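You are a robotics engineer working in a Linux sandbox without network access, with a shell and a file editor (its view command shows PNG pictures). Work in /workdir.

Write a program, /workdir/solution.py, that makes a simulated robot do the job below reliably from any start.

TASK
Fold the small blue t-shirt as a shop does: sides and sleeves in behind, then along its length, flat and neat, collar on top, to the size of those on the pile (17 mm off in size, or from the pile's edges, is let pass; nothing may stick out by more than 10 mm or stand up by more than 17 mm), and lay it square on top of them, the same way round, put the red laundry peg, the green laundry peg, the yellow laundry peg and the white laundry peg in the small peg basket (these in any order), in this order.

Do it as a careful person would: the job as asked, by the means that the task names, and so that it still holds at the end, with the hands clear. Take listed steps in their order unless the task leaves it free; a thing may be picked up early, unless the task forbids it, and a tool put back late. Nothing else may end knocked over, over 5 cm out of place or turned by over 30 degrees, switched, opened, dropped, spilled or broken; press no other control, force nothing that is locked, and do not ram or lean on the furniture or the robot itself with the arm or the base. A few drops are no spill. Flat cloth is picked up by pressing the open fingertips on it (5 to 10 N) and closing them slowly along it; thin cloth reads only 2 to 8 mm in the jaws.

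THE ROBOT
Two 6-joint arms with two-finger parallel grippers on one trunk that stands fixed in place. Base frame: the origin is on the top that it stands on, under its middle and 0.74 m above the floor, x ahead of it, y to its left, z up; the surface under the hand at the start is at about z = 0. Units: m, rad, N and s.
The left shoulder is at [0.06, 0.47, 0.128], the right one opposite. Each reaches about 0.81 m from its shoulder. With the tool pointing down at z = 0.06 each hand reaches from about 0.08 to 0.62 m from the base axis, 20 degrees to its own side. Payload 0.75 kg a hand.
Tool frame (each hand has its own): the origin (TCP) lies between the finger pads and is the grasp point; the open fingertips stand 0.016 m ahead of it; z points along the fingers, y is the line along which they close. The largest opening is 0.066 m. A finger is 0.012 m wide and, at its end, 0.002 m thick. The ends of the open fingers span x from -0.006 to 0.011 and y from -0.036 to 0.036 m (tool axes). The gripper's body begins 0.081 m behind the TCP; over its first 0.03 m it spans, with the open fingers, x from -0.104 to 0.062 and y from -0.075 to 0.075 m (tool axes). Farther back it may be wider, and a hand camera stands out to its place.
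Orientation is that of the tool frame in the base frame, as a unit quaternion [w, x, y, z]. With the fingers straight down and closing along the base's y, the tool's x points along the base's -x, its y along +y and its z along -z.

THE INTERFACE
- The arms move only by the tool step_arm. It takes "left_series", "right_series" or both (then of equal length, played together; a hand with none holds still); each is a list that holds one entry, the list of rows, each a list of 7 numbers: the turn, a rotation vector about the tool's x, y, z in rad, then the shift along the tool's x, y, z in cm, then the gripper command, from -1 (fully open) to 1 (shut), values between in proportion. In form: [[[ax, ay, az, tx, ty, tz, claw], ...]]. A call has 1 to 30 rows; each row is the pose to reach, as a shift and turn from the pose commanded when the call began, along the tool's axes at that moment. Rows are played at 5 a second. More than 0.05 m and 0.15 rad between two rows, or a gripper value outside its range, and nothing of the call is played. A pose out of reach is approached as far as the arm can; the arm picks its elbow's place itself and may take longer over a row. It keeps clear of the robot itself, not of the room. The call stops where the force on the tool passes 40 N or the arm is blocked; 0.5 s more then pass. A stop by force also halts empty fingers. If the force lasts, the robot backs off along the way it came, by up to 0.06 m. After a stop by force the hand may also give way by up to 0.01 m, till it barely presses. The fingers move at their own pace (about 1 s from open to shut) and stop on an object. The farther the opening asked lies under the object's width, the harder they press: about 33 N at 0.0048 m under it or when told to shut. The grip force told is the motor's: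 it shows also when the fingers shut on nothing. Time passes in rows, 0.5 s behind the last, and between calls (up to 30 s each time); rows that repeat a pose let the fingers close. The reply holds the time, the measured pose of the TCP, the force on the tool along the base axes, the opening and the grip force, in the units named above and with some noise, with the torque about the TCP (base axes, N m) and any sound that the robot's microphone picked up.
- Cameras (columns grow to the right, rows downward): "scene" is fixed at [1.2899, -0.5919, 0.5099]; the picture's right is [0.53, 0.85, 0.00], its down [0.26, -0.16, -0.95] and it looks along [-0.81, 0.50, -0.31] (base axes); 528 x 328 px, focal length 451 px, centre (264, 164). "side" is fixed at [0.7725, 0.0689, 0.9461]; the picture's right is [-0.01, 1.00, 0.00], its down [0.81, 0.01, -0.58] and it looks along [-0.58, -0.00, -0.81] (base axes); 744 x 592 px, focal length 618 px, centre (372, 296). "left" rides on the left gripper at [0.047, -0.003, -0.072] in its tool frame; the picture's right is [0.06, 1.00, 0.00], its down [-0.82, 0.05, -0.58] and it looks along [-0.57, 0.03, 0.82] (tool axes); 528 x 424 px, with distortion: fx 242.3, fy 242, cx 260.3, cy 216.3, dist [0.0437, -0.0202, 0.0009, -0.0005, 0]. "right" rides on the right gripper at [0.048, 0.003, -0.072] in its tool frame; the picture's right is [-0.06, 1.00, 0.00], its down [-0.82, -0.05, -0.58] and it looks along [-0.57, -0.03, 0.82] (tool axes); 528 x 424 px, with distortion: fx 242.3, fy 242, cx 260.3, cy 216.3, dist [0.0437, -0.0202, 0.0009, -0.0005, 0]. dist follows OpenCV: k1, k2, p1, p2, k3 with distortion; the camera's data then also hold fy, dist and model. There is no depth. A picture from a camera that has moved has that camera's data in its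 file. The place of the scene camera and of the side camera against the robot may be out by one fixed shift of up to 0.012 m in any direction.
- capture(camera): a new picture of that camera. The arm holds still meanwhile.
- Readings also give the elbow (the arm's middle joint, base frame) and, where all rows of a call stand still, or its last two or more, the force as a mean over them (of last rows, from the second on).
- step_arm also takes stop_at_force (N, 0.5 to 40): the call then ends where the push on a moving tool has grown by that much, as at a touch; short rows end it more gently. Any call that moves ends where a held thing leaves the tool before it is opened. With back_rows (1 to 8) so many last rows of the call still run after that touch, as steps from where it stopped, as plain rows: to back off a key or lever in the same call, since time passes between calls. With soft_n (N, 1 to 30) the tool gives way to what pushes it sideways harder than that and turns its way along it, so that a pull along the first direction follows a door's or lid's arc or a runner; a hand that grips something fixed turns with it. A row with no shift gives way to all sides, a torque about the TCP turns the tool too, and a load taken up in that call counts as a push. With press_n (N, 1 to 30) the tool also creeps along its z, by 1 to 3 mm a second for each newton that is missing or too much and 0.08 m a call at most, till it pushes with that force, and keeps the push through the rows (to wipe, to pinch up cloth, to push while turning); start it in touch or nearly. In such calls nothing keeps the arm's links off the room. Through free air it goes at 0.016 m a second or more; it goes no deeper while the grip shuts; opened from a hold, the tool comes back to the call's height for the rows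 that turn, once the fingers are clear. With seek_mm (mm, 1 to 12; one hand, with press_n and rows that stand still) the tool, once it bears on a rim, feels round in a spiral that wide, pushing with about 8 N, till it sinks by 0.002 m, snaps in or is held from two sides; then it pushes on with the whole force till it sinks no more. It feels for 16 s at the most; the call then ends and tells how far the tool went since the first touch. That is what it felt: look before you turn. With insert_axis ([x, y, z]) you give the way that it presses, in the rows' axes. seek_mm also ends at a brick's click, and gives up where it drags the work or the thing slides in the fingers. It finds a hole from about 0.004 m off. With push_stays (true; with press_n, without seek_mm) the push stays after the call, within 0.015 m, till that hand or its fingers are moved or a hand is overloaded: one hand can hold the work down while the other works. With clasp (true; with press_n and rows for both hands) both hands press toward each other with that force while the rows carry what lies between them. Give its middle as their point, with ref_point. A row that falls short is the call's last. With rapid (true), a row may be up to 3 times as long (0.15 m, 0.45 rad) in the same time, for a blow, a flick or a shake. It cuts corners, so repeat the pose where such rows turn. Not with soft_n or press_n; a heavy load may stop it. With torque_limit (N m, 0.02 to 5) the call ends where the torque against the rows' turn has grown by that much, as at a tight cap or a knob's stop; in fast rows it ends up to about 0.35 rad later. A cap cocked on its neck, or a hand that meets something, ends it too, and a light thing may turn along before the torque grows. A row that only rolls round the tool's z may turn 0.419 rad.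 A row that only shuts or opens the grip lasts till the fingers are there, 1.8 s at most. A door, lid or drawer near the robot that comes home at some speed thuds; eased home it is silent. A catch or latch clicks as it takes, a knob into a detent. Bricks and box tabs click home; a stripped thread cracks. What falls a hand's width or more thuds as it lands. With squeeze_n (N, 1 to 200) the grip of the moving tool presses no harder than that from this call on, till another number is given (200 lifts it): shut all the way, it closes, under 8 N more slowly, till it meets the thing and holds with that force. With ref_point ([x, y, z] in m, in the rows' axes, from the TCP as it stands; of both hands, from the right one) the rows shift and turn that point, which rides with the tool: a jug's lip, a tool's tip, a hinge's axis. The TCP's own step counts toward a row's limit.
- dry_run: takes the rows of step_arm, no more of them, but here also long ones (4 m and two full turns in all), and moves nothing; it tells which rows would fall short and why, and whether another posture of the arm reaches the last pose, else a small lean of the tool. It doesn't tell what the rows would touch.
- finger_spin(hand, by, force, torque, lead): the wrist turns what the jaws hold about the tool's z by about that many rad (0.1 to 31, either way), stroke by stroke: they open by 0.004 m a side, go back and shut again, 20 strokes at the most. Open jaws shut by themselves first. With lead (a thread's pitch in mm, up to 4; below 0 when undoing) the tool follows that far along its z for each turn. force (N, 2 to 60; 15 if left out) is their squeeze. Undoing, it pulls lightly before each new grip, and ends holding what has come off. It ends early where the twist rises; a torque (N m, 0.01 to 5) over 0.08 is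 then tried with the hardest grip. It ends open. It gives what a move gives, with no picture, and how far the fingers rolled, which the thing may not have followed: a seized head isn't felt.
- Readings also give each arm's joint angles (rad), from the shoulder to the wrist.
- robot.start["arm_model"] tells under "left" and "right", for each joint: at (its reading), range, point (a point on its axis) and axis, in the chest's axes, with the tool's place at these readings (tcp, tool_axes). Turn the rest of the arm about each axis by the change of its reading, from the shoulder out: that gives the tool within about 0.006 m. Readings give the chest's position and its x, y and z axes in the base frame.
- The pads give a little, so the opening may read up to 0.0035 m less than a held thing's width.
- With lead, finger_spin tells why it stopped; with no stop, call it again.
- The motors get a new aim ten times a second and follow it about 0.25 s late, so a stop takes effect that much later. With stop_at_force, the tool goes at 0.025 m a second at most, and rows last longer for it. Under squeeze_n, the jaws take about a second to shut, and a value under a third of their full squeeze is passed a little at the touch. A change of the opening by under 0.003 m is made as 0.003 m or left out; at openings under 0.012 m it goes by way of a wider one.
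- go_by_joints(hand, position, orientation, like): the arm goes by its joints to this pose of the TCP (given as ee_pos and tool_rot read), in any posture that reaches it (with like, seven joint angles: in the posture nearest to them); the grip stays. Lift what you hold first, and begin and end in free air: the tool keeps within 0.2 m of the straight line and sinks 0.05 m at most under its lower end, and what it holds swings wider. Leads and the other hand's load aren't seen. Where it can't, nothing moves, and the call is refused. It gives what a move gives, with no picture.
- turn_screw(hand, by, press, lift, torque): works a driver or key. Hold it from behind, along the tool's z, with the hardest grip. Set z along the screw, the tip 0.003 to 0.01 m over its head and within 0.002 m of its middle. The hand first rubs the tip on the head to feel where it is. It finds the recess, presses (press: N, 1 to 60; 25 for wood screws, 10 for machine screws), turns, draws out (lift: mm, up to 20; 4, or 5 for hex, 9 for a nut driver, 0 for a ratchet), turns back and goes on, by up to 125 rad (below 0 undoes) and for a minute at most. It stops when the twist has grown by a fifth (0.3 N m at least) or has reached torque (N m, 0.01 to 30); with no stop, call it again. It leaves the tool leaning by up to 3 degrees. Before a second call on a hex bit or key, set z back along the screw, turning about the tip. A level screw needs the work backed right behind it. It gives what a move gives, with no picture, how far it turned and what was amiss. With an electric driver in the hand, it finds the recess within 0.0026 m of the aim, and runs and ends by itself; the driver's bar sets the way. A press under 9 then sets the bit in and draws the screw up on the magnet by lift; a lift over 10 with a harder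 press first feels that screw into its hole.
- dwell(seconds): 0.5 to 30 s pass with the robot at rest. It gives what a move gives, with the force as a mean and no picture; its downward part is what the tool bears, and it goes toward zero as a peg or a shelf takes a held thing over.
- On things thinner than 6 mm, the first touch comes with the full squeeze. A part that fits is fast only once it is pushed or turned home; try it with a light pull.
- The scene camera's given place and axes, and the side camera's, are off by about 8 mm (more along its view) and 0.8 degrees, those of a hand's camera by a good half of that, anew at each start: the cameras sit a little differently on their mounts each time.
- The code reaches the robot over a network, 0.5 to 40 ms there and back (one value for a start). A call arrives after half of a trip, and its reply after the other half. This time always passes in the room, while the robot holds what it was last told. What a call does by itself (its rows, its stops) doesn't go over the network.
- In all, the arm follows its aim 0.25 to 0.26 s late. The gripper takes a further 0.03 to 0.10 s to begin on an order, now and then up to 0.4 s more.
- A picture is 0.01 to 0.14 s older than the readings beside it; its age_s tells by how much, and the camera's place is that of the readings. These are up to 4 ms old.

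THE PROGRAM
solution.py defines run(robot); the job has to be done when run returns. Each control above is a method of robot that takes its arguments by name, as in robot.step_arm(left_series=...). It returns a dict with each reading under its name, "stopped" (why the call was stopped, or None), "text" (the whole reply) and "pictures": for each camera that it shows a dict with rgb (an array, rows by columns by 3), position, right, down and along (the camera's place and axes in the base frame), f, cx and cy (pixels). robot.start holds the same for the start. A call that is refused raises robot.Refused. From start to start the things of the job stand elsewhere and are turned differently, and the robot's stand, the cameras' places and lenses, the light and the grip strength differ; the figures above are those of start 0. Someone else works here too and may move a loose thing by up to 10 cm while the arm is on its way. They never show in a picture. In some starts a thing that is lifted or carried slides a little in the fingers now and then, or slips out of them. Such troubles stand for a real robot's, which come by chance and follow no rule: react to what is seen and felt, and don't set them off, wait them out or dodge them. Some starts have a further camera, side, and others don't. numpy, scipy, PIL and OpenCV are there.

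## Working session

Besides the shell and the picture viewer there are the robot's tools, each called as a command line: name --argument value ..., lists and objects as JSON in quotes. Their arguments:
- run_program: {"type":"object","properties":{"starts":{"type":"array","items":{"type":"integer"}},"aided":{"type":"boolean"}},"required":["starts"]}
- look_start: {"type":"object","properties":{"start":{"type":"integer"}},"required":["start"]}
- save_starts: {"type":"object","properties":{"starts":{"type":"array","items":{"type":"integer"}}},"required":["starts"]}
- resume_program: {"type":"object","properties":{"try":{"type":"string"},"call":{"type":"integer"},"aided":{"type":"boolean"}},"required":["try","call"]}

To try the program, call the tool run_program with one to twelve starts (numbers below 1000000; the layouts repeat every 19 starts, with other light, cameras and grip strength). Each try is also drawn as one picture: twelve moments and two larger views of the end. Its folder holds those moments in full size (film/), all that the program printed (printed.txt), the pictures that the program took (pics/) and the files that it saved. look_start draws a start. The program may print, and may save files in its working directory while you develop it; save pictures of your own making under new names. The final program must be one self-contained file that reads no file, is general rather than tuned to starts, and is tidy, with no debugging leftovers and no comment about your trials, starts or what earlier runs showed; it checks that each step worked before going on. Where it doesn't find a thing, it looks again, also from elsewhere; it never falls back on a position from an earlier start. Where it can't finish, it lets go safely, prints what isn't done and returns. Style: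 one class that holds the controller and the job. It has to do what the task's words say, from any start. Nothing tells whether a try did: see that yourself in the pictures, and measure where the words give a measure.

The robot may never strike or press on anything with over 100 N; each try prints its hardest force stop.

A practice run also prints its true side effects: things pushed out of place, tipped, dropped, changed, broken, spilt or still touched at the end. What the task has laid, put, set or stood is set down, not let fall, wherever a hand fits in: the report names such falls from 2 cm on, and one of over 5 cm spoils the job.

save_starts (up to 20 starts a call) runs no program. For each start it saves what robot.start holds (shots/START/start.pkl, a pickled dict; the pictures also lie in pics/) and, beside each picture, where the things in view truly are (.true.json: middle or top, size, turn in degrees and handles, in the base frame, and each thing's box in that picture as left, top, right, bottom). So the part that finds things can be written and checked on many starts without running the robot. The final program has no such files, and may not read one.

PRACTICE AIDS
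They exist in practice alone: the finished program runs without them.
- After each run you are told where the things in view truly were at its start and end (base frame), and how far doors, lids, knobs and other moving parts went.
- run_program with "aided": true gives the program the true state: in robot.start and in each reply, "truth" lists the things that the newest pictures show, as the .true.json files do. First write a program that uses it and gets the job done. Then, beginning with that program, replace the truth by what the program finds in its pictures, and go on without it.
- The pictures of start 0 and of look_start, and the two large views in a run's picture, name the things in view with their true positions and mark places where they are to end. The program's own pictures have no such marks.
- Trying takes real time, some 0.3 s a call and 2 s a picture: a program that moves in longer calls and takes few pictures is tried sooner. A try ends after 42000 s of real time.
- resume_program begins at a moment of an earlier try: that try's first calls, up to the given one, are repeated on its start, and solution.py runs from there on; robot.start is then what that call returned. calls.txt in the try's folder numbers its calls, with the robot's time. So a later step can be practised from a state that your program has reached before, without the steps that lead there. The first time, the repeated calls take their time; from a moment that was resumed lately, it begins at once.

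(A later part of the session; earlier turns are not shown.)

```bash
cd /workdir; cat dev/parts/c_ctl.py
```

```text
class ShirtFolder:
    """Drives the two arms and does the job with them."""

    def __init__(self, robot):
        self.robot = robot
        self.reading = dict(robot.start)
        self.errors = {h: np.zeros(12) for h in HANDS}
        self.friction = {h: FRICTION for h in HANDS}
        self.sag = {h: SAG for h in HANDS}
        self.opening = {h: self.width(h) for h in HANDS}
        self.sent, self.aim, self.trim, self.joints, self.slack = {}, {}, {}, {}, {}
        self.gains, self.clear, self.stowed, self.deeper = {}, {}, [], 0
        self.front = self.table = self.middle_y = self.collar = None
        self.pile = self.pile_home = self.basket = self.basket_home = None
        self.stacked = False
        for hand in HANDS:
            self.resync(hand)

    # ------------------------------------------------------------- readings

    def call(self, name, **arguments):
        try:
            reply = getattr(self.robot, name)(**arguments)
        except self.robot.Refused as refusal:
            raise Hitch(f"{name} was refused ({refusal})") from refusal
        self.reading.update(reply)
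        return reply

    def read_pose(self, hand):
        w, x, y, z = self.reading[hand + "_tool_rot"]
        rot = Rot.from_quat([x, y, z, w])
        return self.reading[hand + "_ee_pos"] + FINGERTIP * rot.apply(UP), rot

    def pose(self, hand):
        """Where the fingertips truly are, as far as the calibration tells."""
        return offset_pose(hand, *self.read_pose(hand), self.errors[hand][:6])

    def width(self, hand):
        return self.reading[hand + "_gripper_width"]

    def load(self, hand):
        return self.reading[hand + "_ft_force"][2]

    def holds(self, hand):
        return self.opening[hand] == 0 and self.width(hand) > 0.00025

    def check_grip(self, *hands):
        if not all(self.holds(h) for h in hands):
            raise Hitch("the fingers are empty")

    def resync(self, hand):
        """Command the pose that the hand has, so that later rows start from a known one."""
        self.sent[hand], self.aim[hand] = self.read_pose(hand), self.pose(hand)
        self.joints[hand] = joints_of(hand, *self.aim[hand])[0]
        self.trim[hand], self.slack[hand] = np.zeros(6), np.zeros(6)
        with suppress(Hitch):
            self.call("go_by_joints", hand=hand, position=list(self.reading[hand + "_ee_pos"]),
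                      orientation=list(self.reading[hand + "_tool_rot"]), like=list(self.reading[hand + "_joint angles"]))

    # --------------------------------------------------------------- motion

    def follow(self, *steps, speed=0.036, hold=0, trimmed=False, **options):
        """Play steps, each {hand: (position, rotation, opening)}; what is None or left out stays.
        A step may also give its own "speed", its least number of "rows", and "ramp" for fingers
        that move along with it. With `trimmed`, the misses noted by `note_miss` are made up for."""
        hands = [h for h in HANDS if any(h in step for step in steps)]
        scale = 3 if options.get("rapid") else 1
        rows = [{h: (*self.aim[h], self.opening[h]) for h in hands}]
        for step in steps:
            rows += rows_to(rows[-1], step, step.get("speed", speed), 0.11 * scale)
        for h in hands:
            self.trim[h] *= trimmed
            self.aim[h] = rows[-1][h][:2]
        commands = [{h: self.sent[h] for h in hands}]
        for row in rows[1:] + rows[-1:] * hold:
            commands += split(commands[-1], {h: (*self.command_for(h, *row[h][:2]), row[h][2]) for h in hands}, scale)
        del commands[0]
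        while commands:
            far = [any((self.sent[h][1].inv() * row[h][1]).magnitude() > 2.6 for h in hands) for row in commands[:30]]
            count = (far + [True]).index(True)
            self.send(commands[:count], options)
            del commands[:count]

    def send(self, commands, options):
        series = {h: [] for h in commands[0]}
        for row in commands:
            for h, (to, turned, opening) in row.items():
                p, rot = self.sent[h]
                shift = rot.inv().apply(to - FINGERTIP * turned.apply(UP) - p) + FINGERTIP * UP
                series[h].append([*(rot.inv() * turned).as_rotvec().tolist(), *(100 * shift).tolist(), claw(opening)])
        reply = self.call("step_arm", **{h + "_series": [rows] for h, rows in series.items()}, **options)
        for h, (to, turned, opening) in commands[-1].items():
            self.sent[h], self.opening[h] = (to, turned), opening
        if reply["stopped"] or "out of reach" in reply["text"]:
            short = max(np.linalg.norm(self.sent[h][0] - self.read_pose(h)[0]) for h in series)
            aims = dict(self.aim)
            for h in series:
                self.resync(h)
            if reply["stopped"] or short > 0.03:
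                self.opening.update({h: 0 if self.reading[h + "_gripper_force"] > 5 else self.width(h) for h in series})
                raise Hitch(f"the move ended early ({reply['stopped'] or 'out of reach'})")
            self.aim = aims

    def command_for(self, hand, p, rot):
        """The command that brings the hand to a pose despite joint offsets, sag and friction."""
        p, rot = p + self.trim[hand][:3], Rot.from_rotvec(self.trim[hand][3:]) * rot
        q, limit = joints_of(hand, p, rot)[0], self.friction[hand]
        self.slack[hand] = np.clip(self.slack[hand] + 3 * (q - self.joints[hand]), -limit, limit)
        self.joints[hand] = q
        return offset_pose(hand, p, rot, self.slack[hand] + self.sag[hand] - self.errors[hand][:6])

    def note_miss(self, hands):
        """Note by how much each hand has missed its aim, for the trimmed moves that follow."""
        for h in hands:
            (p, rot), (now, turned) = self.aim[h], self.pose(h)
            miss = np.r_[p - now, (rot * turned.inv()).as_rotvec()]
            self.trim[h] = np.clip(self.trim[h] + miss, *np.outer([-1, 1], [0.02] * 3 + [0.05] * 3))

    def moved(self, hands, shift, opening=None):
        """A step that shifts hands from where they are aimed."""
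        return {h: (self.aim[h][0] + shift, None, opening) for h in hands}

    def travel(self, goals, hold=1):
        """Take empty hands quickly through free air, rising first where they are low."""
        rises = {h: (at(self.aim[h][0] - 0.05 * self.aim[h][1].apply(UP), 0.12),) for h in goals if self.aim[h][0][2] < 0.085}
        self.follow(*([rises] if rises else []), goals, speed=0.07, hold=hold, rapid=True)

    def touch_down(self, poses, opening, force):
        """Set the open fingertips on the table at these poses, pressing with about this force."""
        self.travel({h: (p + 0.03 * UP - rot.apply(0.065 * UP), rot, opening) for h, (p, rot) in poses.items()}, hold=0)
        self.follow({h: (p + 0.03 * UP,) for h, (p, _) in poses.items()}, speed=0.025, hold=1)
        self.note_miss(poses)
        free = {h: self.load(h) for h in poses}
        self.follow(self.moved(poses, -0.03 * UP), speed=0.015, trimmed=True)
        for _ in range(3):
            lack = {h: force - (self.load(h) - free[h]) for h in poses}
            if max(lack.values()) < 0.4 * force:
                break
            self.follow({h: (self.aim[h][0] - UP * np.clip(lack[h] / STIFFNESS, 0, 0.004),) for h in poses}, trimmed=True)

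    def pinch(self, grips, opening=0.034):
        """Pinch up the cloth at {hand: (position, rotation, side)}. With a side, the finger
        opposite it stays on the spot and the other sweeps the cloth's edge in from that side."""
        sweeps = {}
        for h, (_, rot, side) in grips.items():
            line = rot.apply([0, 1, 0])
            sweeps[h] = line * np.sign(line[:2] @ side) / 2
        self.touch_down({h: (p + sweeps[h] * opening, rot) for h, (p, rot, _) in grips.items()}, opening, 8)
        spots = {h: self.aim[h][0] - sweeps[h] * opening for h in grips}
        rows = 4 if any(map(np.any, sweeps.values())) else 1
        self.follow({**{h: (spots[h] + sweeps[h] * 0.013, None, 0.013) for h in grips}, "rows": rows, "ramp": True},
                    {h: (spots[h] + sweeps[h] * 0.004, None, 0) for h in grips},
                    {**{h: (spots[h] + 0.004 * UP,) for h in grips}, "rows": 2},
                    {**{h: (at(spots[h], max(0.012, grips[h][0][2] + 0.005)),) for h in grips}, "rows": 2}, trimmed=True)
        self.deeper = 0 if all(map(self.holds, grips)) else min(self.deeper + 0.008, 0.016)
        self.check_grip(*grips)

    def release(self, hands, away):
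        """Let go of cloth that trails from the fingers, and draw them back from it."""
        self.follow(self.moved(hands, 0.004 * UP, 0.018), {**self.moved(hands, at(0.022 * away, 0.024)), "rows": 2},
                    self.moved(hands, at(0.028 * away, 0.09)), trimmed=True)

    def let_go(self):
        """Bring what the hands hold back over the table, set it down and lift them clear."""
        full = [h for h in HANDS if self.holds(h)]
        if any(self.aim[h][0][0] > self.front - 0.03 for h in full):
            with suppress(Hitch):
                self.follow({h: easy_pose(h, np.clip(self.aim[h][0], (0, -1, 0.1), (0.2, 1, 0.2))) for h in full})
        high = [h for h in full if self.holds(h) and self.aim[h][0][2] > 0.02]
        if high:
            with suppress(Hitch):
                self.follow({h: easy_pose(h, at(self.aim[h][0], min(self.aim[h][0][2], 0.1)), *attitude(self.aim[h][1])) for h in high})
                self.follow({h: (at(self.aim[h][0], 0.01),) for h in high}, speed=0.01, stop_at_force=15)
        with suppress(Hitch):
            self.follow({h: (self.aim[h][0] + 0.003 * UP, None, max(self.opening[h], self.width(h) + 0.016)) for h in HANDS},
                        {h: (at(self.aim[h][0], max(self.aim[h][0][2], 0.1)),) for h in HANDS})

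    def attempt(self, step, *arguments, tries=4, afresh=False):
        """Do a step, and again if it goes wrong; if it is spoilt, only where it begins afresh."""
        for left in reversed(range(tries)):
            try:
                return step(*arguments)
            except Hitch as hitch:
                print(f"{step.__name__}: {hitch}")
                self.let_go()
                if not left or isinstance(hitch, Spoilt) and not afresh:
                    raise

    # -------------------------------------------------------------- looking

    def capture(self, hand):
        picture = self.call("capture", camera=hand)["pictures"][hand]
        p, rot = self.read_pose(hand)
        axes = np.stack([picture[k] for k in ("right", "down", "along")], 1)
        view = {k: picture[k] for k in ("rgb", "f", "fy", "cx", "cy", "dist")}
        view.update(hand=hand, joints=joints_of(hand, p, rot)[0], lens=rot.inv().apply(picture["position"] - p),
                    mount=rot.inv().as_matrix() @ axes)
        return view

    def placed(self, view):
        """The view with its camera put where the calibration has it."""
        e = self.errors[view["hand"]]
        p, rot = pose_of(view["hand"], view["joints"] + e[:6])
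        return dict(view, position=p + rot.apply(view["lens"] + e[6:9]), clear=self.clear[view["hand"]],
                    axes=(rot * Rot.from_rotvec(e[9:])).as_matrix() @ view["mount"])

    def look(self, hand):
        return balanced(self.placed(self.capture(hand)), self.gains[hand])

    def survey(self):
        """Views of the table from both hands, high above it."""
        self.travel({h: viewpoint(h, *OVERLOOK) for h in HANDS}, hold=2)
        return [self.look(h) for h in HANDS]

    def peek(self, hand, spot, height, yaw=None):
        """A view of one spot from close above it."""
        yaw = bearing(hand, spot) if yaw is None else yaw
        self.travel({hand: (*easy_pose(hand, at(spot - (0.3 * height - 0.02) * direction(yaw), height), yaw), FULL_OPENING)}, hold=2)
        return self.look(hand)

    def inspect(self, spot, z, offsets=((0.06, 0), (0, 0.06), (-0.06, 0), (0, -0.06))):
        """Views of a spot from several places close above it."""
        self.stand_by(RIGHT)
        views = []
        for offset in offsets:
            self.travel({LEFT: viewing_pose(LEFT, at(spot + offset, z), 0.36)}, hold=2)
            views.append(self.look(LEFT))
        return views

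    def stand_by(self, hand):
        self.travel({hand: viewpoint(hand, *STAND_BY)}, hold=0)

    def calibrate(self):
        """Find each arm's joint offsets, friction and camera mount from overlapping views of the table."""
        views, lags = [], {h: [] for h in HANDS}
        self.travel({h: viewpoint(h, *STAND_BY) for h in HANDS})
        for stop in TOUR:
            self.follow({h: viewpoint(h, *stop) for h in HANDS}, hold=2)
            for h in HANDS:
                views.append(self.capture(h))
                lags[h].append((self.slack[h] / self.friction[h], self.joints[h] - self.errors[h][:6] - views[-1]["joints"]))
        for h in HANDS:
            friction, sag = fit_lag(*np.array(lags[h]).transpose(1, 2, 0))
            self.friction[h], self.sag[h] = np.maximum(self.friction[h] + friction, 0.3 * FRICTION), self.sag[h] + sag
            self.clear[h] = clear_of_fingers([v for v in views if v["hand"] == h])
            self.gains[h] = colour_cast([self.placed(v) for v in views if v["hand"] == h])
        views = [balanced(self.placed(v), self.gains[v["hand"]]) for v in views]
        errors = np.zeros(24)
        for gate, scales in ((0.11, (40, 20, 10, 5, 3, 2, 2)), (0.04, (3, 2, 1.5, 1, 1, 1))):
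            pairs, rays = match_views([self.placed(v) for v in views], gate)
            if len(pairs) < 200:
                raise Hitch("the hand cameras show too little of the table")
            errors, misfit = fit_arms(views, pairs, rays, errors, scales)
            self.errors = dict(zip(HANDS, errors.reshape(2, 12)))
        if misfit > 2:
            raise Hitch("the views do not agree")
        self.aim = {h: self.pose(h) for h in HANDS}
        self.front = front_edge(mosaic([self.placed(v) for v in views], 0))
        self.table = (MAP_X[:, None] < self.front + 0.03) & (MAP_Y > -0.56)
```

```bash
cd /workdir; sed -n 1,290p dev/parts/d_job.py
```

```text
    # ------------------------------------------------------ basket and pegs

    def locate_basket(self):
        """Look at the basket where it was last seen, and search for it if it is not there."""
        for search in (self.basket is None, True):
            if search:
                views = self.survey() + [self.peek(RIGHT, spot, 0.28) for spot in (np.array([0.2, -0.25]), BASKET_PARK)]
                self.stand_by(LEFT)
                self.basket = find_basket(mosaic(views, BASKET_TOP), self.table)
            if self.basket is not None:
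                view = self.peek(RIGHT, self.basket, 0.24)
                middle = find_basket(mosaic([view], BASKET_TOP), near(self.basket, 0.03))
                if middle is not None:
                    self.basket = middle
                    return view
        raise Hitch("the basket is not in view")

    def move_basket(self, goal):
        """Carry the basket by its rim, just above the table and without turning it."""
        self.locate_basket()
        if goal is BASKET_PARK and self.basket_home is None:
            self.basket_home = self.basket
        outward = direction(20)
        rot = tool(110, -20 * outward)
        grip, place = (at(middle + 0.078 * outward, 0.028) for middle in (self.basket, goal))
        self.travel({RIGHT: (grip + at(0.03 * outward, 0.1), rot, 0.045)}, hold=0)
        self.follow({RIGHT: (grip,)}, {RIGHT: (None, None, 0)}, speed=0.025, hold=1)
        self.check_grip(RIGHT)
        self.note_miss([RIGHT])
        lift, lane = 0.014 * UP, at(BASKET_LANE + 0.078 * outward, 0.028)
        way = [lane] if (grip[0] - lane[0]) * (place[0] - lane[0]) < 0 else []
        self.follow(*({RIGHT: (p + lift, rot)} for p in (grip, *way, place)), speed=0.03, trimmed=True)
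        self.check_grip(RIGHT)
        self.follow({RIGHT: (place,), "rows": 2}, {RIGHT: (None, None, 0.04)},
                    {RIGHT: (place + at(0.02 * outward, 0.08),)}, trimmed=True)
        self.basket = goal
        self.locate_basket()
        if np.linalg.norm(self.basket - goal) > 0.025:
            raise Hitch("the basket is not where it should be")

    def return_basket(self):
        self.move_basket(self.basket_home)

    def locate_pegs(self, colours):
        """The pegs' places and headings, from more viewpoints until all are found."""
        views, pegs = self.survey(), {}
        self.stand_by(LEFT)
        for spot in (None, (0.35, -0.3), (0.3, -0.05), (0.1, -0.2), (0.38, -0.47)):
            if spot:
                views = [self.peek(RIGHT, np.array(spot), 0.28)]
            picture = mosaic(views, PEG_TOP)
            region = self.table & (MAP_Y < 0.25) & ~near((0, 0), 0.07) & ~grown(is_yellow(picture) & (MAP_Y > 0.15), 0.02)
            for colour in colours:
                pegs[colour] = pegs.get(colour) or find_peg(picture, colour, region)
            if all(pegs.values()):
                return pegs
        raise Hitch("not all pegs are in view")

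    def pick_peg(self, colour, spot, angle):
        """Take a peg that was last seen at a spot; tells its heading in the fingers."""
        own = bearing(RIGHT, spot)
        view = self.peek(RIGHT, spot, 0.13, own + wrap(angle - own, 180))
        found = find_peg(mosaic([view], PEG_TOP), colour, near(spot, 0.06))
        if not found:
            raise Hitch(f"the {colour} peg is no longer there")
        spot, angle = found
        p, rot = peg_pose(spot, angle)
        self.follow({RIGHT: (p + 0.03 * UP, rot, 0.036)}, hold=1)
        self.note_miss([RIGHT])
        self.follow({RIGHT: (p,), "speed": 0.015}, {RIGHT: (None, None, 0)}, {RIGHT: (p + 0.022 * UP,), "rows": 2}, trimmed=True)
        if not 0.006 < self.width(RIGHT) < 0.026:
            raise Hitch(f"the {colour} peg is not in the fingers")
        return angle

    def set_peg_down(self, held, spot, angle, floor, over):
        """Carry the held peg at the height `over` and lay it on a floor at a spot and heading."""
        p, rot = self.aim[RIGHT]
        place, turned = at(spot, p[2] - 0.02 + floor), turned_to(spot, rot, angle - held)
        self.follow({RIGHT: (at(p, over),)}, {RIGHT: (at(spot, over), turned)}, speed=0.04, hold=1)
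        self.check_grip(RIGHT)
        self.note_miss([RIGHT])
        self.follow({RIGHT: (place,), "speed": 0.02}, {RIGHT: (None,)}, {RIGHT: (None, None, self.width(RIGHT) + 0.012)},
                    {RIGHT: (at(spot, 0.09),)}, trimmed=True)

    def clear_pegs(self):
        """Lay the pegs aside that lie where the shirt is to be spread."""
        for _ in range(3):
            pegs = self.locate_pegs(PEG_COLOURS)
            in_the_way = [c for c in sorted(pegs, key=lambda c: pegs[c][0][1]) if bar(*pegs[c])[:, 1].max() > PEG_LIMIT]
            if not in_the_way:
                return
            for colour in in_the_way:
                place = free_place([bar(*peg) for c, peg in pegs.items() if c != colour], self.front)
                self.set_peg_down(self.pick_peg(colour, *pegs[colour]), *place, floor=0, over=0.028)
                pegs[colour] = place
        raise Hitch("pegs are still in the way")

    def stow_pegs(self):
        outside = [c for c in PEG_COLOURS if c not in self.stowed]
        pegs = self.locate_pegs(outside)
        self.locate_basket()
        for colour in outside:
            spot = self.basket + (0.024 * (list(PEG_COLOURS).index(colour) - 1.5), 0)
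            self.set_peg_down(self.pick_peg(colour, *pegs[colour]), spot, 90, floor=BASKET_FLOOR, over=0.07)
            picture = mosaic([self.locate_basket()], PEG_TOP + BASKET_FLOOR)
            if not find_peg(picture, colour, near(self.basket, 0.06), WICKER):
                raise Hitch(f"the {colour} peg is not in the basket")
            self.stowed.append(colour)

    def make_room(self):
        self.attempt(self.locate_pile)
        self.middle_y = min(0, corners(self.pile, PILE_SIZE)[:, 1].min() - 0.25)
        self.attempt(self.move_basket, BASKET_PARK)
        self.attempt(self.clear_pegs)

    # ------------------------------------------------------------- the pile

    def locate_pile(self):
        """Find the pile's frame: its first axis runs from the collar to the fold."""
        spot, angle = (np.array([0.3, 0.45]), 0) if self.pile is None else (self.pile[2], heading(self.pile[0]))
        z, test = (PILE_TOP + 0.013, is_blue) if self.stacked else (PILE_EDGE, is_yellow)
        for aside in (0, 0, -0.2, 0.3):
            mask = silhouette(self.inspect(spot, z, [(0.03, 0), (-0.03, 0)]), z, test, near(spot, 0.3))
            if area(mask) < 0.005:
                spot = spot + (0, aside)
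                continue
            middle = box_of(points_of(mask), angle)[0][2]
            if 0.03 < area(mask) < 0.06 and np.linalg.norm(middle - spot) < 0.045:
                self.pile = rectangle_of(points_of(mask), angle)[0]
                return
            spot = middle
        raise Hitch("the pile is not in full view")

    def push_pile(self, goal, way):
        """Slide the pile toward a goal with the open fingertips low against its side."""
        frames, point = push_plan(self.pile, goal, way)
        for aside in np.outer([0, -0.018, 0.018, -0.036, 0.036], rotated(way, 90)):
            options = [(hand, pushing_poses(hand, frames, point + aside, way, flip)) for hand in HANDS for flip in (0, 180)]
            hand, poses = max(options, key=lambda option: len(option[1]))
            if len(poses) > 2:
                break
        else:
            raise Hitch("the pile's side is out of reach")
        self.travel({h: (poses[0][0] + 0.11 * UP, poses[0][1], FULL_OPENING) if h == hand else viewpoint(h, *STAND_BY) for h in HANDS}, hold=0)
        self.follow({hand: (poses[0][0] + 0.016 * UP,)}, hold=1)
        for share in (0.2, 0.5):
            self.note_miss([hand])
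            self.follow({hand: (poses[0][0] + share * (poses[1][0] - poses[0][0]),), "rows": 2}, hold=1, trimmed=True)
        if self.pose(hand)[0][2] > poses[0][0][2] + 0.006:
            raise Hitch("the fingertips are too high to push the whole pile")
        self.pile = frames[len(poses) - 2]
        self.follow(*({hand: pose} for pose in poses[1:]), speed=0.016, hold=1, trimmed=True)
        back = -0.02 * way @ self.pile[:2]
        self.follow(self.moved([hand], at(back, 0.004)), self.moved([hand], at(1.5 * back, 0.11)), trimmed=True)

    def move_pile(self, goal, leeway):
        """Push the pile till it is within `leeway` of a goal: along it, across it and in degrees."""
        for _ in range(12):
            miss = np.r_[local(goal, self.pile[2]), wrap(heading(self.pile[0]) - heading(goal[0]))]
            off = abs(miss) > leeway
            if not off.any():
                return
            axis = int(off[1] or not off[0])
            self.push_pile(goal, -np.copysign(1, miss[axis]) * np.eye(2)[axis])
            self.locate_pile()
        raise Hitch("the pile does not come to its place")

    # ---------------------------------------------------- spreading the shirt

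    def see_shirt(self, z=0.004):
        views = self.survey()
        mask = silhouette(views, z, is_blue, self.table & (MAP_X[:, None] > -0.1))
        if area(mask) < 0.01:
            views += [self.peek(h, np.array([0.25, 0.3 * SIDE[h]]), 0.3) for h in HANDS]
            mask = silhouette(views[2:], z, is_blue, self.table)
        if area(mask) < 0.01:
            raise Hitch("the shirt is not in view")
        return views, mask

    def grip_at(self, hand, spot, side, leeway, turn=0):
        """A grip for `pinch` that leaves the wrist room for a turn, or None where none fits."""
        fingers = spot + np.outer([-0.3, 1], 0.03 * side)
        if fingers[:, 0].max() > self.front - 0.004 or (abs(local(self.pile, fingers)) < PILE_SIZE / 2 + 0.015).all(1).any():
            return None
        own = bearing(hand, spot)
        yaw = own + wrap(heading(side) + 90 - own + turn / 2, 180) - turn / 2
        pose = level_pose(hand, spot, yaw, leeway) or level_pose(hand, spot, yaw + 180, leeway)
        return pose and (*pose, side)

    def hold_at(self, spots, sides, turn):
        """Grips for both hands at two spots that lie side by side along y after a turn, or None."""
        order = np.argsort([-rotated(spot, turn)[1] for spot in spots])
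        grips = {h: self.grip_at(h, spots[i], sides[i], 55, turn) for h, i in zip(HANDS, order)}
        return grips if abs(turn) < 105 and all(grips.values()) else None

    def end_hold(self, points):
        """A hold at the two ends of cloth that lies drawn out: grips, span and shift, or None."""
        frame, size = box_of(points, 90)
        tips, sides = np.array([tip_toward(points, way) for way in (frame[0], -frame[0])]).transpose(1, 0, 2)
        spots = tips - (BITE + self.deeper) * sides
        grips = size[0] > 0.38 and self.hold_at(spots, sides, wrap(90 - heading(spots[0] - spots[1])))
        return grips and (grips, min(np.linalg.norm(spots[0] - spots[1]) + 0.015, 0.465 - 2 * self.deeper), 0)

    def corner_holds(self, frame, misses, points, face_up):
        """The holds at the hem or at a side whose corners lie free, best first:
        whether the shirt would end print down, the hold's kind, and the hold."""
        options, middle, bite = [], on(frame, SHIRT_LENGTH / 2, 0), BITE + self.deeper
        for marks, tips, sides in free_corners(frame, misses, points):
            spots, line = tips - bite * sides, unit(tips[0] - tips[1])
            span = np.linalg.norm(marks[0] - marks[1]) - bite * (sides[0] - sides[1]) @ line
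            for turn in wrap(np.array([90, -90]) - heading(line)):
                grips, inward = self.hold_at(spots, sides, turn), rotated(middle - spots.mean(0), turn)
                if grips:
                    options.append(((inward[0] < 0) == face_up, "side" if marks[1, 0] else "hem", (grips, span, -inward[1]), abs(turn)))
        return [option[:3] for option in sorted(options, key=lambda option: (option[0], option[1], option[3]))]

    def fold_line_hold(self, frame, outs):
        """A hold on the fold line of one of these sides. Laid out by it, the shirt
        turns over, and that side comes to lie on what was its underside."""
        for out in sorted(outs, key=lambda v: -v[0]):
            spots, turn = on(frame, FOLD_GRIPS, np.zeros(2)) + FOLD_LINE * out, -heading(out)
            grips = self.hold_at(spots, (0.5 * out, 0.5 * out), turn)
            if grips:
                grips = {h: (p, rot, np.zeros(2)) for h, (p, rot, _) in grips.items()}
                return grips, np.ptp(FOLD_GRIPS) + 0.004, -0.015 * rotated(frame[0], turn)[1]
        return None

    def lay_out(self, span, shift, end, top):
        """Lift the cloth by both grips, hang it beyond the table's front edge and draw it in over
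        that edge, which smooths it. The grips end `span` apart at x = `end`, `shift` off the middle."""
        left, right = (self.aim[h][0][:2] for h in HANDS)
        start, angle, y = (left + right) / 2, 90 + wrap(heading(left - right) - 90), max(self.middle_y + shift, -0.085)
        twist = {h: attitude(self.aim[h][1])[0] - angle for h in HANDS}

        def both(xy, z, lean=0, share=1):
            line = angle + share * (90 - angle)
            return {h: easy_pose(h, at(xy + SIDE[h] * span / 2 * direction(line), z), line + twist[h], (lean, 0)) for h in HANDS}

        hang, out = np.array([0.42, y]), np.array([self.front + 0.07, y])
        self.follow(*(both(start + f * (hang - start), z, 0, share)
                      for f, z, share in ((0.05, 0.12, 0.05), (0.3, 0.28, 0.4), (0.65, top - 0.03, 0.72), (1, top, 1))))
        self.check_grip(*HANDS)
        self.follow(both(out - (0.01, 0), top - 0.01), {**both(out, top - 0.03), "rows": 3}, both(out, 0.25), both(out, 0.10),
                    both(out - (0.09, 0), 0.04, 20), both((end + 0.045, y), 0.025, 28), both((end, y), 0.007, 33))
        self.check_grip(*HANDS)
        self.release(HANDS, np.array([-1.0, 0]))

    def hang_out(self, hand, grip):
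        """Lift the cloth by one grip and lay it down at full length."""
        self.stand_by(LEFT if hand == RIGHT else RIGHT)
        self.pinch({hand: grip})
        top, end = np.array([0.19, 0.10]), (0.385, -0.315) if hand == RIGHT else (0.30, -0.15)
        roll = wrap(attitude(grip[1])[0] - bearing(hand, grip[0]))
        way = [at(grip[0], 0.15), at((grip[0][:2] + top) / 2, 0.38), at(top, 0.51), at(top, 0.51),
               *(at(top + f * (end - top), z) for f, z in ((0.15, 0.44), (0.5, 0.24), (0.85, 0.05), (1, 0.012)))]
        self.follow(*({hand: easy_pose(hand, p, bearing(hand, p) + roll)} for p in way))
        self.check_grip(hand)
        self.release([hand], unit(end - top))

    def tip_hold(self, points):
        """A hand and its grip on one tip of the cloth."""
        long = box_of(points, 90)[1][0] > 0.3
        for hand in (RIGHT, LEFT):
            for turn in (0, -30, 30, -60, 60, 180):
                tip, side = tip_toward(points, direction(turn + (100 if long else -90)))
                grip = self.grip_at(hand, tip - (BITE + self.deeper) * side, side, 60)
                if grip:
                    return hand, grip
        raise Hitch("no tip of the cloth is within reach")

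    def next_hold(self, mask, face_up, history):
        """The kind of hold that brings the shirt on from how it lies, and the hold; None if it has to be hung anew."""
        points, options = points_of(mask), []
        if area(mask) > 0.075:
            frame, misses = fit_outline(mask, OUTLINE, BODY, self.front)
            flat = agreement(misses, BODY) > 0.84 and area(mask) > 0.128
            if flat or {"tip", "fold"} & set(history[-4:]):
                options = [(kind, hold) for down, kind, hold in self.corner_holds(frame, misses, points, face_up) if not (flat and down)]
            if flat:
                options.insert(0 if face_up else len(options), ("fold", self.fold_line_hold(frame, (frame[1], -frame[1]))))
        if history[-1] == "tip":
            options.append(("ends", self.end_hold(points)))
        return next((option for option in options if option[1]), ("tip", None))

    def spread_shirt(self):
        """Work the shirt flat, till it lies print down with its first side folded in."""
        history = [None]
        for _ in range(MOST_MOVES):
            views, mask = self.see_shirt()
            face_up = len(print_on(views, mask, 0.004)) > 60
```

```bash
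cd /workdir; sed -n 290,560p dev/parts/d_job.py
```

```text
            face_up = len(print_on(views, mask, 0.004)) > 60
            frame = half_folded(mask, self.front) if history[-1] == "fold" else None
            if frame is not None and not face_up:
                return
            hold = frame is not None and self.fold_line_hold(frame, [frame[1]])
            kind, hold = ("fold", hold) if hold else self.next_hold(mask, face_up, history)
            try:
                if kind == "tip":
                    self.hang_out(*self.tip_hold(points_of(mask)))
                elif kind == "fold":
                    self.pinch(hold[0], 0.052)
                    self.lay_out(*hold[1:], min(0.125, self.front - 0.355), 0.38)
                else:
                    self.pinch(hold[0])
                    self.lay_out(*hold[1:], 0.082, 0.39 if kind == "ends" else 0.46)
                history.append(kind)
            except Hitch as hitch:
                print(f"spread_shirt: {hitch}")
                self.let_go()
        raise Spoilt("the shirt does not come flat")

    # ------------------------------------------------------ folding the shirt

    def fold_second_side(self):
        """Carry the hem corner and the sleeve of the open side over the back."""
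        mask = self.see_shirt()[1]
        points, frame = points_of(mask), half_folded(mask, self.front)
        if frame is None:
            raise Spoilt("the first side is not folded flat")
        self.collar, out, bite = frame[0], frame[1], BITE + self.deeper
        folded = np.median([local(frame, edge_toward(points, on(frame, s, 0), -out))[1] for s in np.linspace(0.04, 0.36, 9)])
        crease = folded + PILE_SIZE[1] - FOLD_BULGE
        hem = edge_toward(points, on(frame, 0.02, 0.13), -frame[0])
        sleeve = tip_toward(points[local(frame, points)[:, 0] > 0.28], out)[0]
        spots = sorted([edge_toward(points, hem + 0.016 * frame[0], out) - bite * out, sleeve - bite * out], key=lambda xy: -xy[1])
        grips = {h: self.grip_at(h, spot, out, 20) for h, spot in zip(HANDS, spots)}
        if not all(grips.values()):
            raise Spoilt("the open side is out of reach")
        self.pinch(grips)

        def swung(angle, lean, rise=0.0, slack=0.0):
            step = {}
            for h, spot in zip(HANDS, spots):
                radius, (cos, sin) = local(frame, spot)[1] - crease, direction(angle)
                p = at(spot + (radius * (cos - 1) + slack) * out, 0.008 + rise + 0.85 * radius * sin)
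                step[h] = easy_pose(h, p, attitude(grips[h][1])[0], lean * out)
            return step

        self.follow(swung(30, 0, slack=-0.005), swung(60, 5, slack=-0.005), swung(90, 12), swung(120, 22),
                    swung(150, 32, 0.004, 0.005), swung(180, 38, 0.008, 0.008), speed=0.03, trimmed=True)
        self.check_grip(*HANDS)
        self.release(HANDS, -out)

    def see_strip(self):
        """The frame of the shirt with both sides folded in, and its points."""
        points = points_of(self.see_shirt(0.008)[1])
        frame, size = box_of(points, heading(self.collar))
        if not (0.39 < size[0] < 0.46 and abs(size[1] - PILE_SIZE[1]) < 0.022):
            raise Spoilt("the sides are not folded in neatly")
        self.collar = frame[0]
        hem = np.median([edge_toward(points, on(frame, 0, t), -frame[0]) @ frame[0] for t in (-0.06, -0.04, 0.04, 0.06)])
        frame[2] += (hem - frame[2] @ frame[0]) * frame[0]
        return frame, points

    def turn_strip(self):
        """Press on both ends of the half-folded shirt and slide it round till its hem lies at the mast."""
        goal = np.array([np.clip(self.front - 0.455, 0.054, 0.075), 0])
        for _ in range(4):
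            frame, points = self.see_strip()
            turn = -heading(frame[0])
            if abs(turn) < 6 and (abs(frame[2] - goal) < (0.012, 0.018)).all():
                return frame
            spots = on(frame, TURN_GRIPS, np.zeros(2))
            hands = (RIGHT, LEFT) if frame[0][1] > 0 else (LEFT, RIGHT)
            grips = {h: self.grip_at(h, spot, 0.4 * frame[1], 40, turn) for h, spot in zip(hands, spots)}
            if not all(grips.values()):
                raise Spoilt("the folded shirt is out of reach")
            self.touch_down({h: grip[:2] for h, grip in grips.items()}, 0.024, 6)
            start, end = spots.mean(0), goal + (np.mean(TURN_GRIPS), 0)
            steps = []
            for f in np.linspace(0.1, 1, 10):
                middle = start + (end - start) * (min(1, 1.6 * f), f * f) + (0.02 * np.sin(np.pi * f) * abs(turn) / 90, 0)
                steps.append({h: easy_pose(h, at(middle + rotated(spot - start, f * turn), self.aim[h][0][2]), attitude(grips[h][1])[0] + f * turn)
                              for h, spot in zip(hands, spots)})
            self.collar = direction(heading(frame[0]) + turn / 2)
            self.follow(*steps, speed=0.02, trimmed=True, press_n=4)
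            self.collar = direction(0)
            self.follow(self.moved(HANDS, 0.09 * UP), trimmed=True)
            for h in HANDS:
                self.resync(h)
        raise Hitch("the shirt does not lie straight")

    def fold_length(self):
        """Carry the shoulders over onto the hem."""
        frame = self.attempt(self.turn_strip)
        angle = heading(frame[0])

        def both(s, z, lean=0, t=0.07):
            tip = Rot.from_rotvec(-lean * at(direction(angle + 90), 0), degrees=True)
            return {h: (at(on(frame, s, t * SIDE[h]), z), tip * tool(angle - 90 * SIDE[h], 28 * direction(angle - 90 * SIDE[h]))) for h in HANDS}

        held = min(SHOULDER_GRIP, self.front - 0.03 - frame[2][0])
        self.travel(both(0.33, 0.2, t=0.13), hold=0)
        self.pinch({h: (p, rot, np.zeros(2)) for h, (p, rot) in both(held, 0).items()}, 0.036)
        pulled = held + np.clip(self.front - 0.368, 0.098, 0.116) - frame[2][0]
        end = pulled - 2 * held + 2 * (SHIRT_LENGTH - PILE_SIZE[0]) - LENGTH_SLACK
        last = np.interp(on(frame, end, 0)[0], (0.09, 0.11, 0.16), (18, 25, 38))
        arc = ((0.065, 0.08, 0.4), (0.22, 0.12, 0.65), (0.475, 0.13, 0.9), (0.755, 0.10, 1), (0.91, 0.06, 1), (1, 0.028, 1))
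        self.follow({**both(pulled, 0.035, 8), "speed": 0.025}, *(both(pulled + f * (end - pulled), z, share * last) for f, z, share in arc),
                    speed=0.03, trimmed=True)
        self.check_grip(*HANDS)
        self.follow(self.moved(HANDS, 0.002 * UP, 0.022), {**both(end - 0.022, 0.05, last, 0.082), "rows": 2},
                    both(end - 0.022, 0.12, last, 0.12), both(0.16, 0.22, 10, 0.2), trimmed=True)
        self.collar = -frame[0]

    def see_packet(self, spot, floor=0.0):
        """Look closely at the folded shirt, which lies at the height `floor`."""
        views = self.inspect(spot, floor + 0.02)
        mask = silhouette(views, floor + 0.015, is_blue, near(spot, 0.22))
        if area(mask) < 0.02:
            raise Spoilt("the folded shirt is not where it was laid")
        packet = measure_packet(views, mask, floor, heading(-self.collar))
        if (abs(packet.size - PILE_SIZE) > 0.025).any():
            raise Spoilt("the folded shirt is not of the pile's size")
        self.collar = -packet.frame[0]
        return packet

    def smooth(self, spot, floor=0.0):
        """Press down what stands up on the folded shirt, and tell how it lies then."""
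        packet = self.see_packet(spot, floor)
        for _ in range(3):
            heights, limit = packet.heights.copy(), min(np.nanmedian(packet.heights) + 0.011, floor + 0.034)
            if np.nanmax(heights) < limit:
                break
            for _ in range(3):
                if np.nanmax(heights) > limit:
                    bump = points_of(largest(heights > np.nanmax(heights) - 0.002)).mean(0)
                    self.touch_down({LEFT: easy_pose(LEFT, at(bump, floor + 0.012), heading(packet.frame[0]) - 90)}, 0.024, 8)
                    self.follow({LEFT: (None,)}, hold=2, trimmed=True)
                    self.follow(self.moved([LEFT], 0.07 * UP), trimmed=True)
                    heights[near(bump, 0.035)] = np.nan
            packet = self.see_packet(packet.frame[2], floor)
        return packet

    # ----------------------------------------------------- stacking the shirt

    def fetch_pile(self, packet):
        """Push the pile round in front of the folded shirt, where both hands reach it."""
        self.locate_pile()
        if self.pile_home is None:
            self.pile_home = self.pile
        nearest = on(packet.frame, packet.size[0] / 2, 0)[0] + PILE_SIZE[0] / 2 + 0.02
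        x = np.clip(self.front - 0.075, nearest, nearest + 0.01)
        if self.pile[2][1] > 0.1:
            self.move_pile(frame_of((x + 0.004, 0.235), 0), (0.016, 0.03, 12))
        self.move_pile(frame_of((x, packet.frame[2][1]), 0), (0.03, 0.014, 6))

    def return_pile(self):
        """Push the pile back to where it stood, but clear of the arm's foot.
        It comes in from the front, as no hand gets behind it there."""
        if self.pile_home is None:
            return
        middle, angle = self.pile_home[2], heading(self.pile_home[0])
        foot = SHOULDER[LEFT][:2]
        room = np.linalg.norm(np.maximum(abs(local(self.pile_home, foot)) - PILE_SIZE / 2, 0)) - FOOT_RADIUS
        home = frame_of(middle + np.clip(0.025 - room, 0, 0.015) * unit(middle - foot), angle)
        self.locate_pile()
        if np.linalg.norm(self.pile[2] - middle) > 0.15:
            self.move_pile(frame_of((min(middle[0] + 0.06, 0.39), middle[1] - 0.08), 0), (0.15, 0.03, 20))
        self.move_pile(frame_of(on(home, 0.015, 0), angle), (0.15, 0.012, 20))
        self.move_pile(frame_of(on(home, -0.004, 0), angle), (0.016, 0.016, 12))
        self.pile_home = None

    def lay_on_pile(self, packet):
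        """Scoop up both sides of the folded shirt near its fold, and draw it up onto the pile.
        The inner fingers pin the layers while the outer ones sweep in under them."""
        frame, size = packet.frame, packet.size

        def jaws(frame, opening, z, shut=False):
            lean = min(SCOOP_LEAN, np.degrees(np.arcsin(min(SCOOP_PIN / opening, 1)))) if z < 0.01 else SCOOP_LEAN
            (wide, high), step = opening / 2 * direction(lean), {}
            for h in HANDS:
                p = at(on(frame, size[0] / 2 - SCOOP_INSET, SIDE[h] * (size[1] / 2 - SCOOP + wide)), z + high + felt.get(h, 0))
                step[h] = (p, tool(heading(frame[0]), -lean * SIDE[h] * frame[1]), 0 if shut else opening)
            return step

        felt = {}
        self.touch_down({h: pose[:2] for h, pose in jaws(frame, 0.05, 0).items()}, 0.05, 8)
        felt = {h: self.aim[h][0][2] - pose[0][2] for h, pose in jaws(frame, 0.05, 0).items()}
        self.follow(*({**jaws(frame, opening, 0), "rows": 2, "ramp": True} for opening in (0.038, 0.028, 0.02, 0.014)),
                    jaws(frame, 0.008, 0.001, True), {**jaws(frame, 0.008, 0.02, True), "rows": 2}, trimmed=True)
        self.check_grip(*HANDS)
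        felt, goal = {}, frame_of(on(self.pile, DRAG_LAG, 0), heading(self.pile[0]))
        shares, heights = zip((0, 0.07), (0.12, 0.105), (0.3, 0.115), (0.5, 0.115), (0.7, 0.10), (0.85, 0.08), (0.95, 0.068))
        way = steady_turn(frame, goal[2] - frame[2], wrap(heading(goal[0]) - heading(frame[0])), shares)
        self.follow(*(jaws(f, 0.008, z, True) for f, z in zip(way, heights)), speed=0.018, hold=1, trimmed=True)
        self.check_grip(*HANDS)
        self.note_miss(HANDS)
        z = PILE_TOP + 0.012
        self.follow({**jaws(goal, 0.008, z, True), "rows": 3}, jaws(goal, 0.016, z), {**jaws(goal, 0.064, z), "rows": 5, "ramp": True}, trimmed=True)
        self.follow({h: (self.aim[h][0] + at(0.02 * SIDE[h] * goal[1], 0.09),) for h in HANDS}, trimmed=True)
        self.collar = -goal[0]

    def stack_shirt(self, packet):
        self.attempt(self.fetch_pile, packet)
        self.attempt(lambda: self.lay_on_pile(self.see_packet(packet.frame[2])), tries=2)
        faults = faults_of(self.smooth(self.pile[2], PILE_TOP), self.pile)
        if faults:
            raise Spoilt(faults)
        self.stacked = True

    def clear_pile(self):
        """Take off the pile what lies on it of the shirt."""
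        points = points_of(self.see_shirt(PILE_TOP)[1])
        above = points[(abs(local(self.pile, points)) < PILE_SIZE / 2 - 0.025).all(1)]
        if len(above):
            spot = above[np.argmin(np.linalg.norm(above - above.mean(0), axis=1))]
            self.hang_out(RIGHT, (*easy_pose(RIGHT, at(spot, PILE_TOP + 0.004)), np.zeros(2)))

    def fold_and_stack(self):
        """One round, from however the shirt lies till it lies neatly on the pile."""
        if self.pile_home is not None:
            self.attempt(self.clear_pile)
            self.attempt(self.return_pile)
        self.spread_shirt()
        self.attempt(self.fold_second_side)
        self.attempt(self.fold_length)
        packet = self.smooth(np.array([0.18, 0]))
        faults = faults_of(packet)
        if faults:
            raise Spoilt(faults)
        self.stack_shirt(packet)

    def do_job(self):
        try:
            self.attempt(self.calibrate, tries=2)
            self.make_room()
        except Hitch:
            print("Not done: the table is not cleared, the shirt is not folded, and the pegs are not in the basket.")
            return
        steps = [("the shirt does not lie neatly folded on the pile", self.fold_and_stack, MOST_ROUNDS),
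                 ("the pile is not back in its place", self.return_pile, 4),
                 ("the basket is not back in its place", self.return_basket, 4),
                 ("not all pegs are in the basket", self.stow_pegs, 6)]
        for failure, step, tries in steps:
            try:
                self.attempt(step, tries=tries, afresh=True)
            except Hitch:
                print(f"Not done: {failure}.")
        with suppress(Hitch):
            self.travel({h: viewpoint(h, *STAND_BY) for h in HANDS})


def run(robot):
    ShirtFolder(robot).do_job()
```

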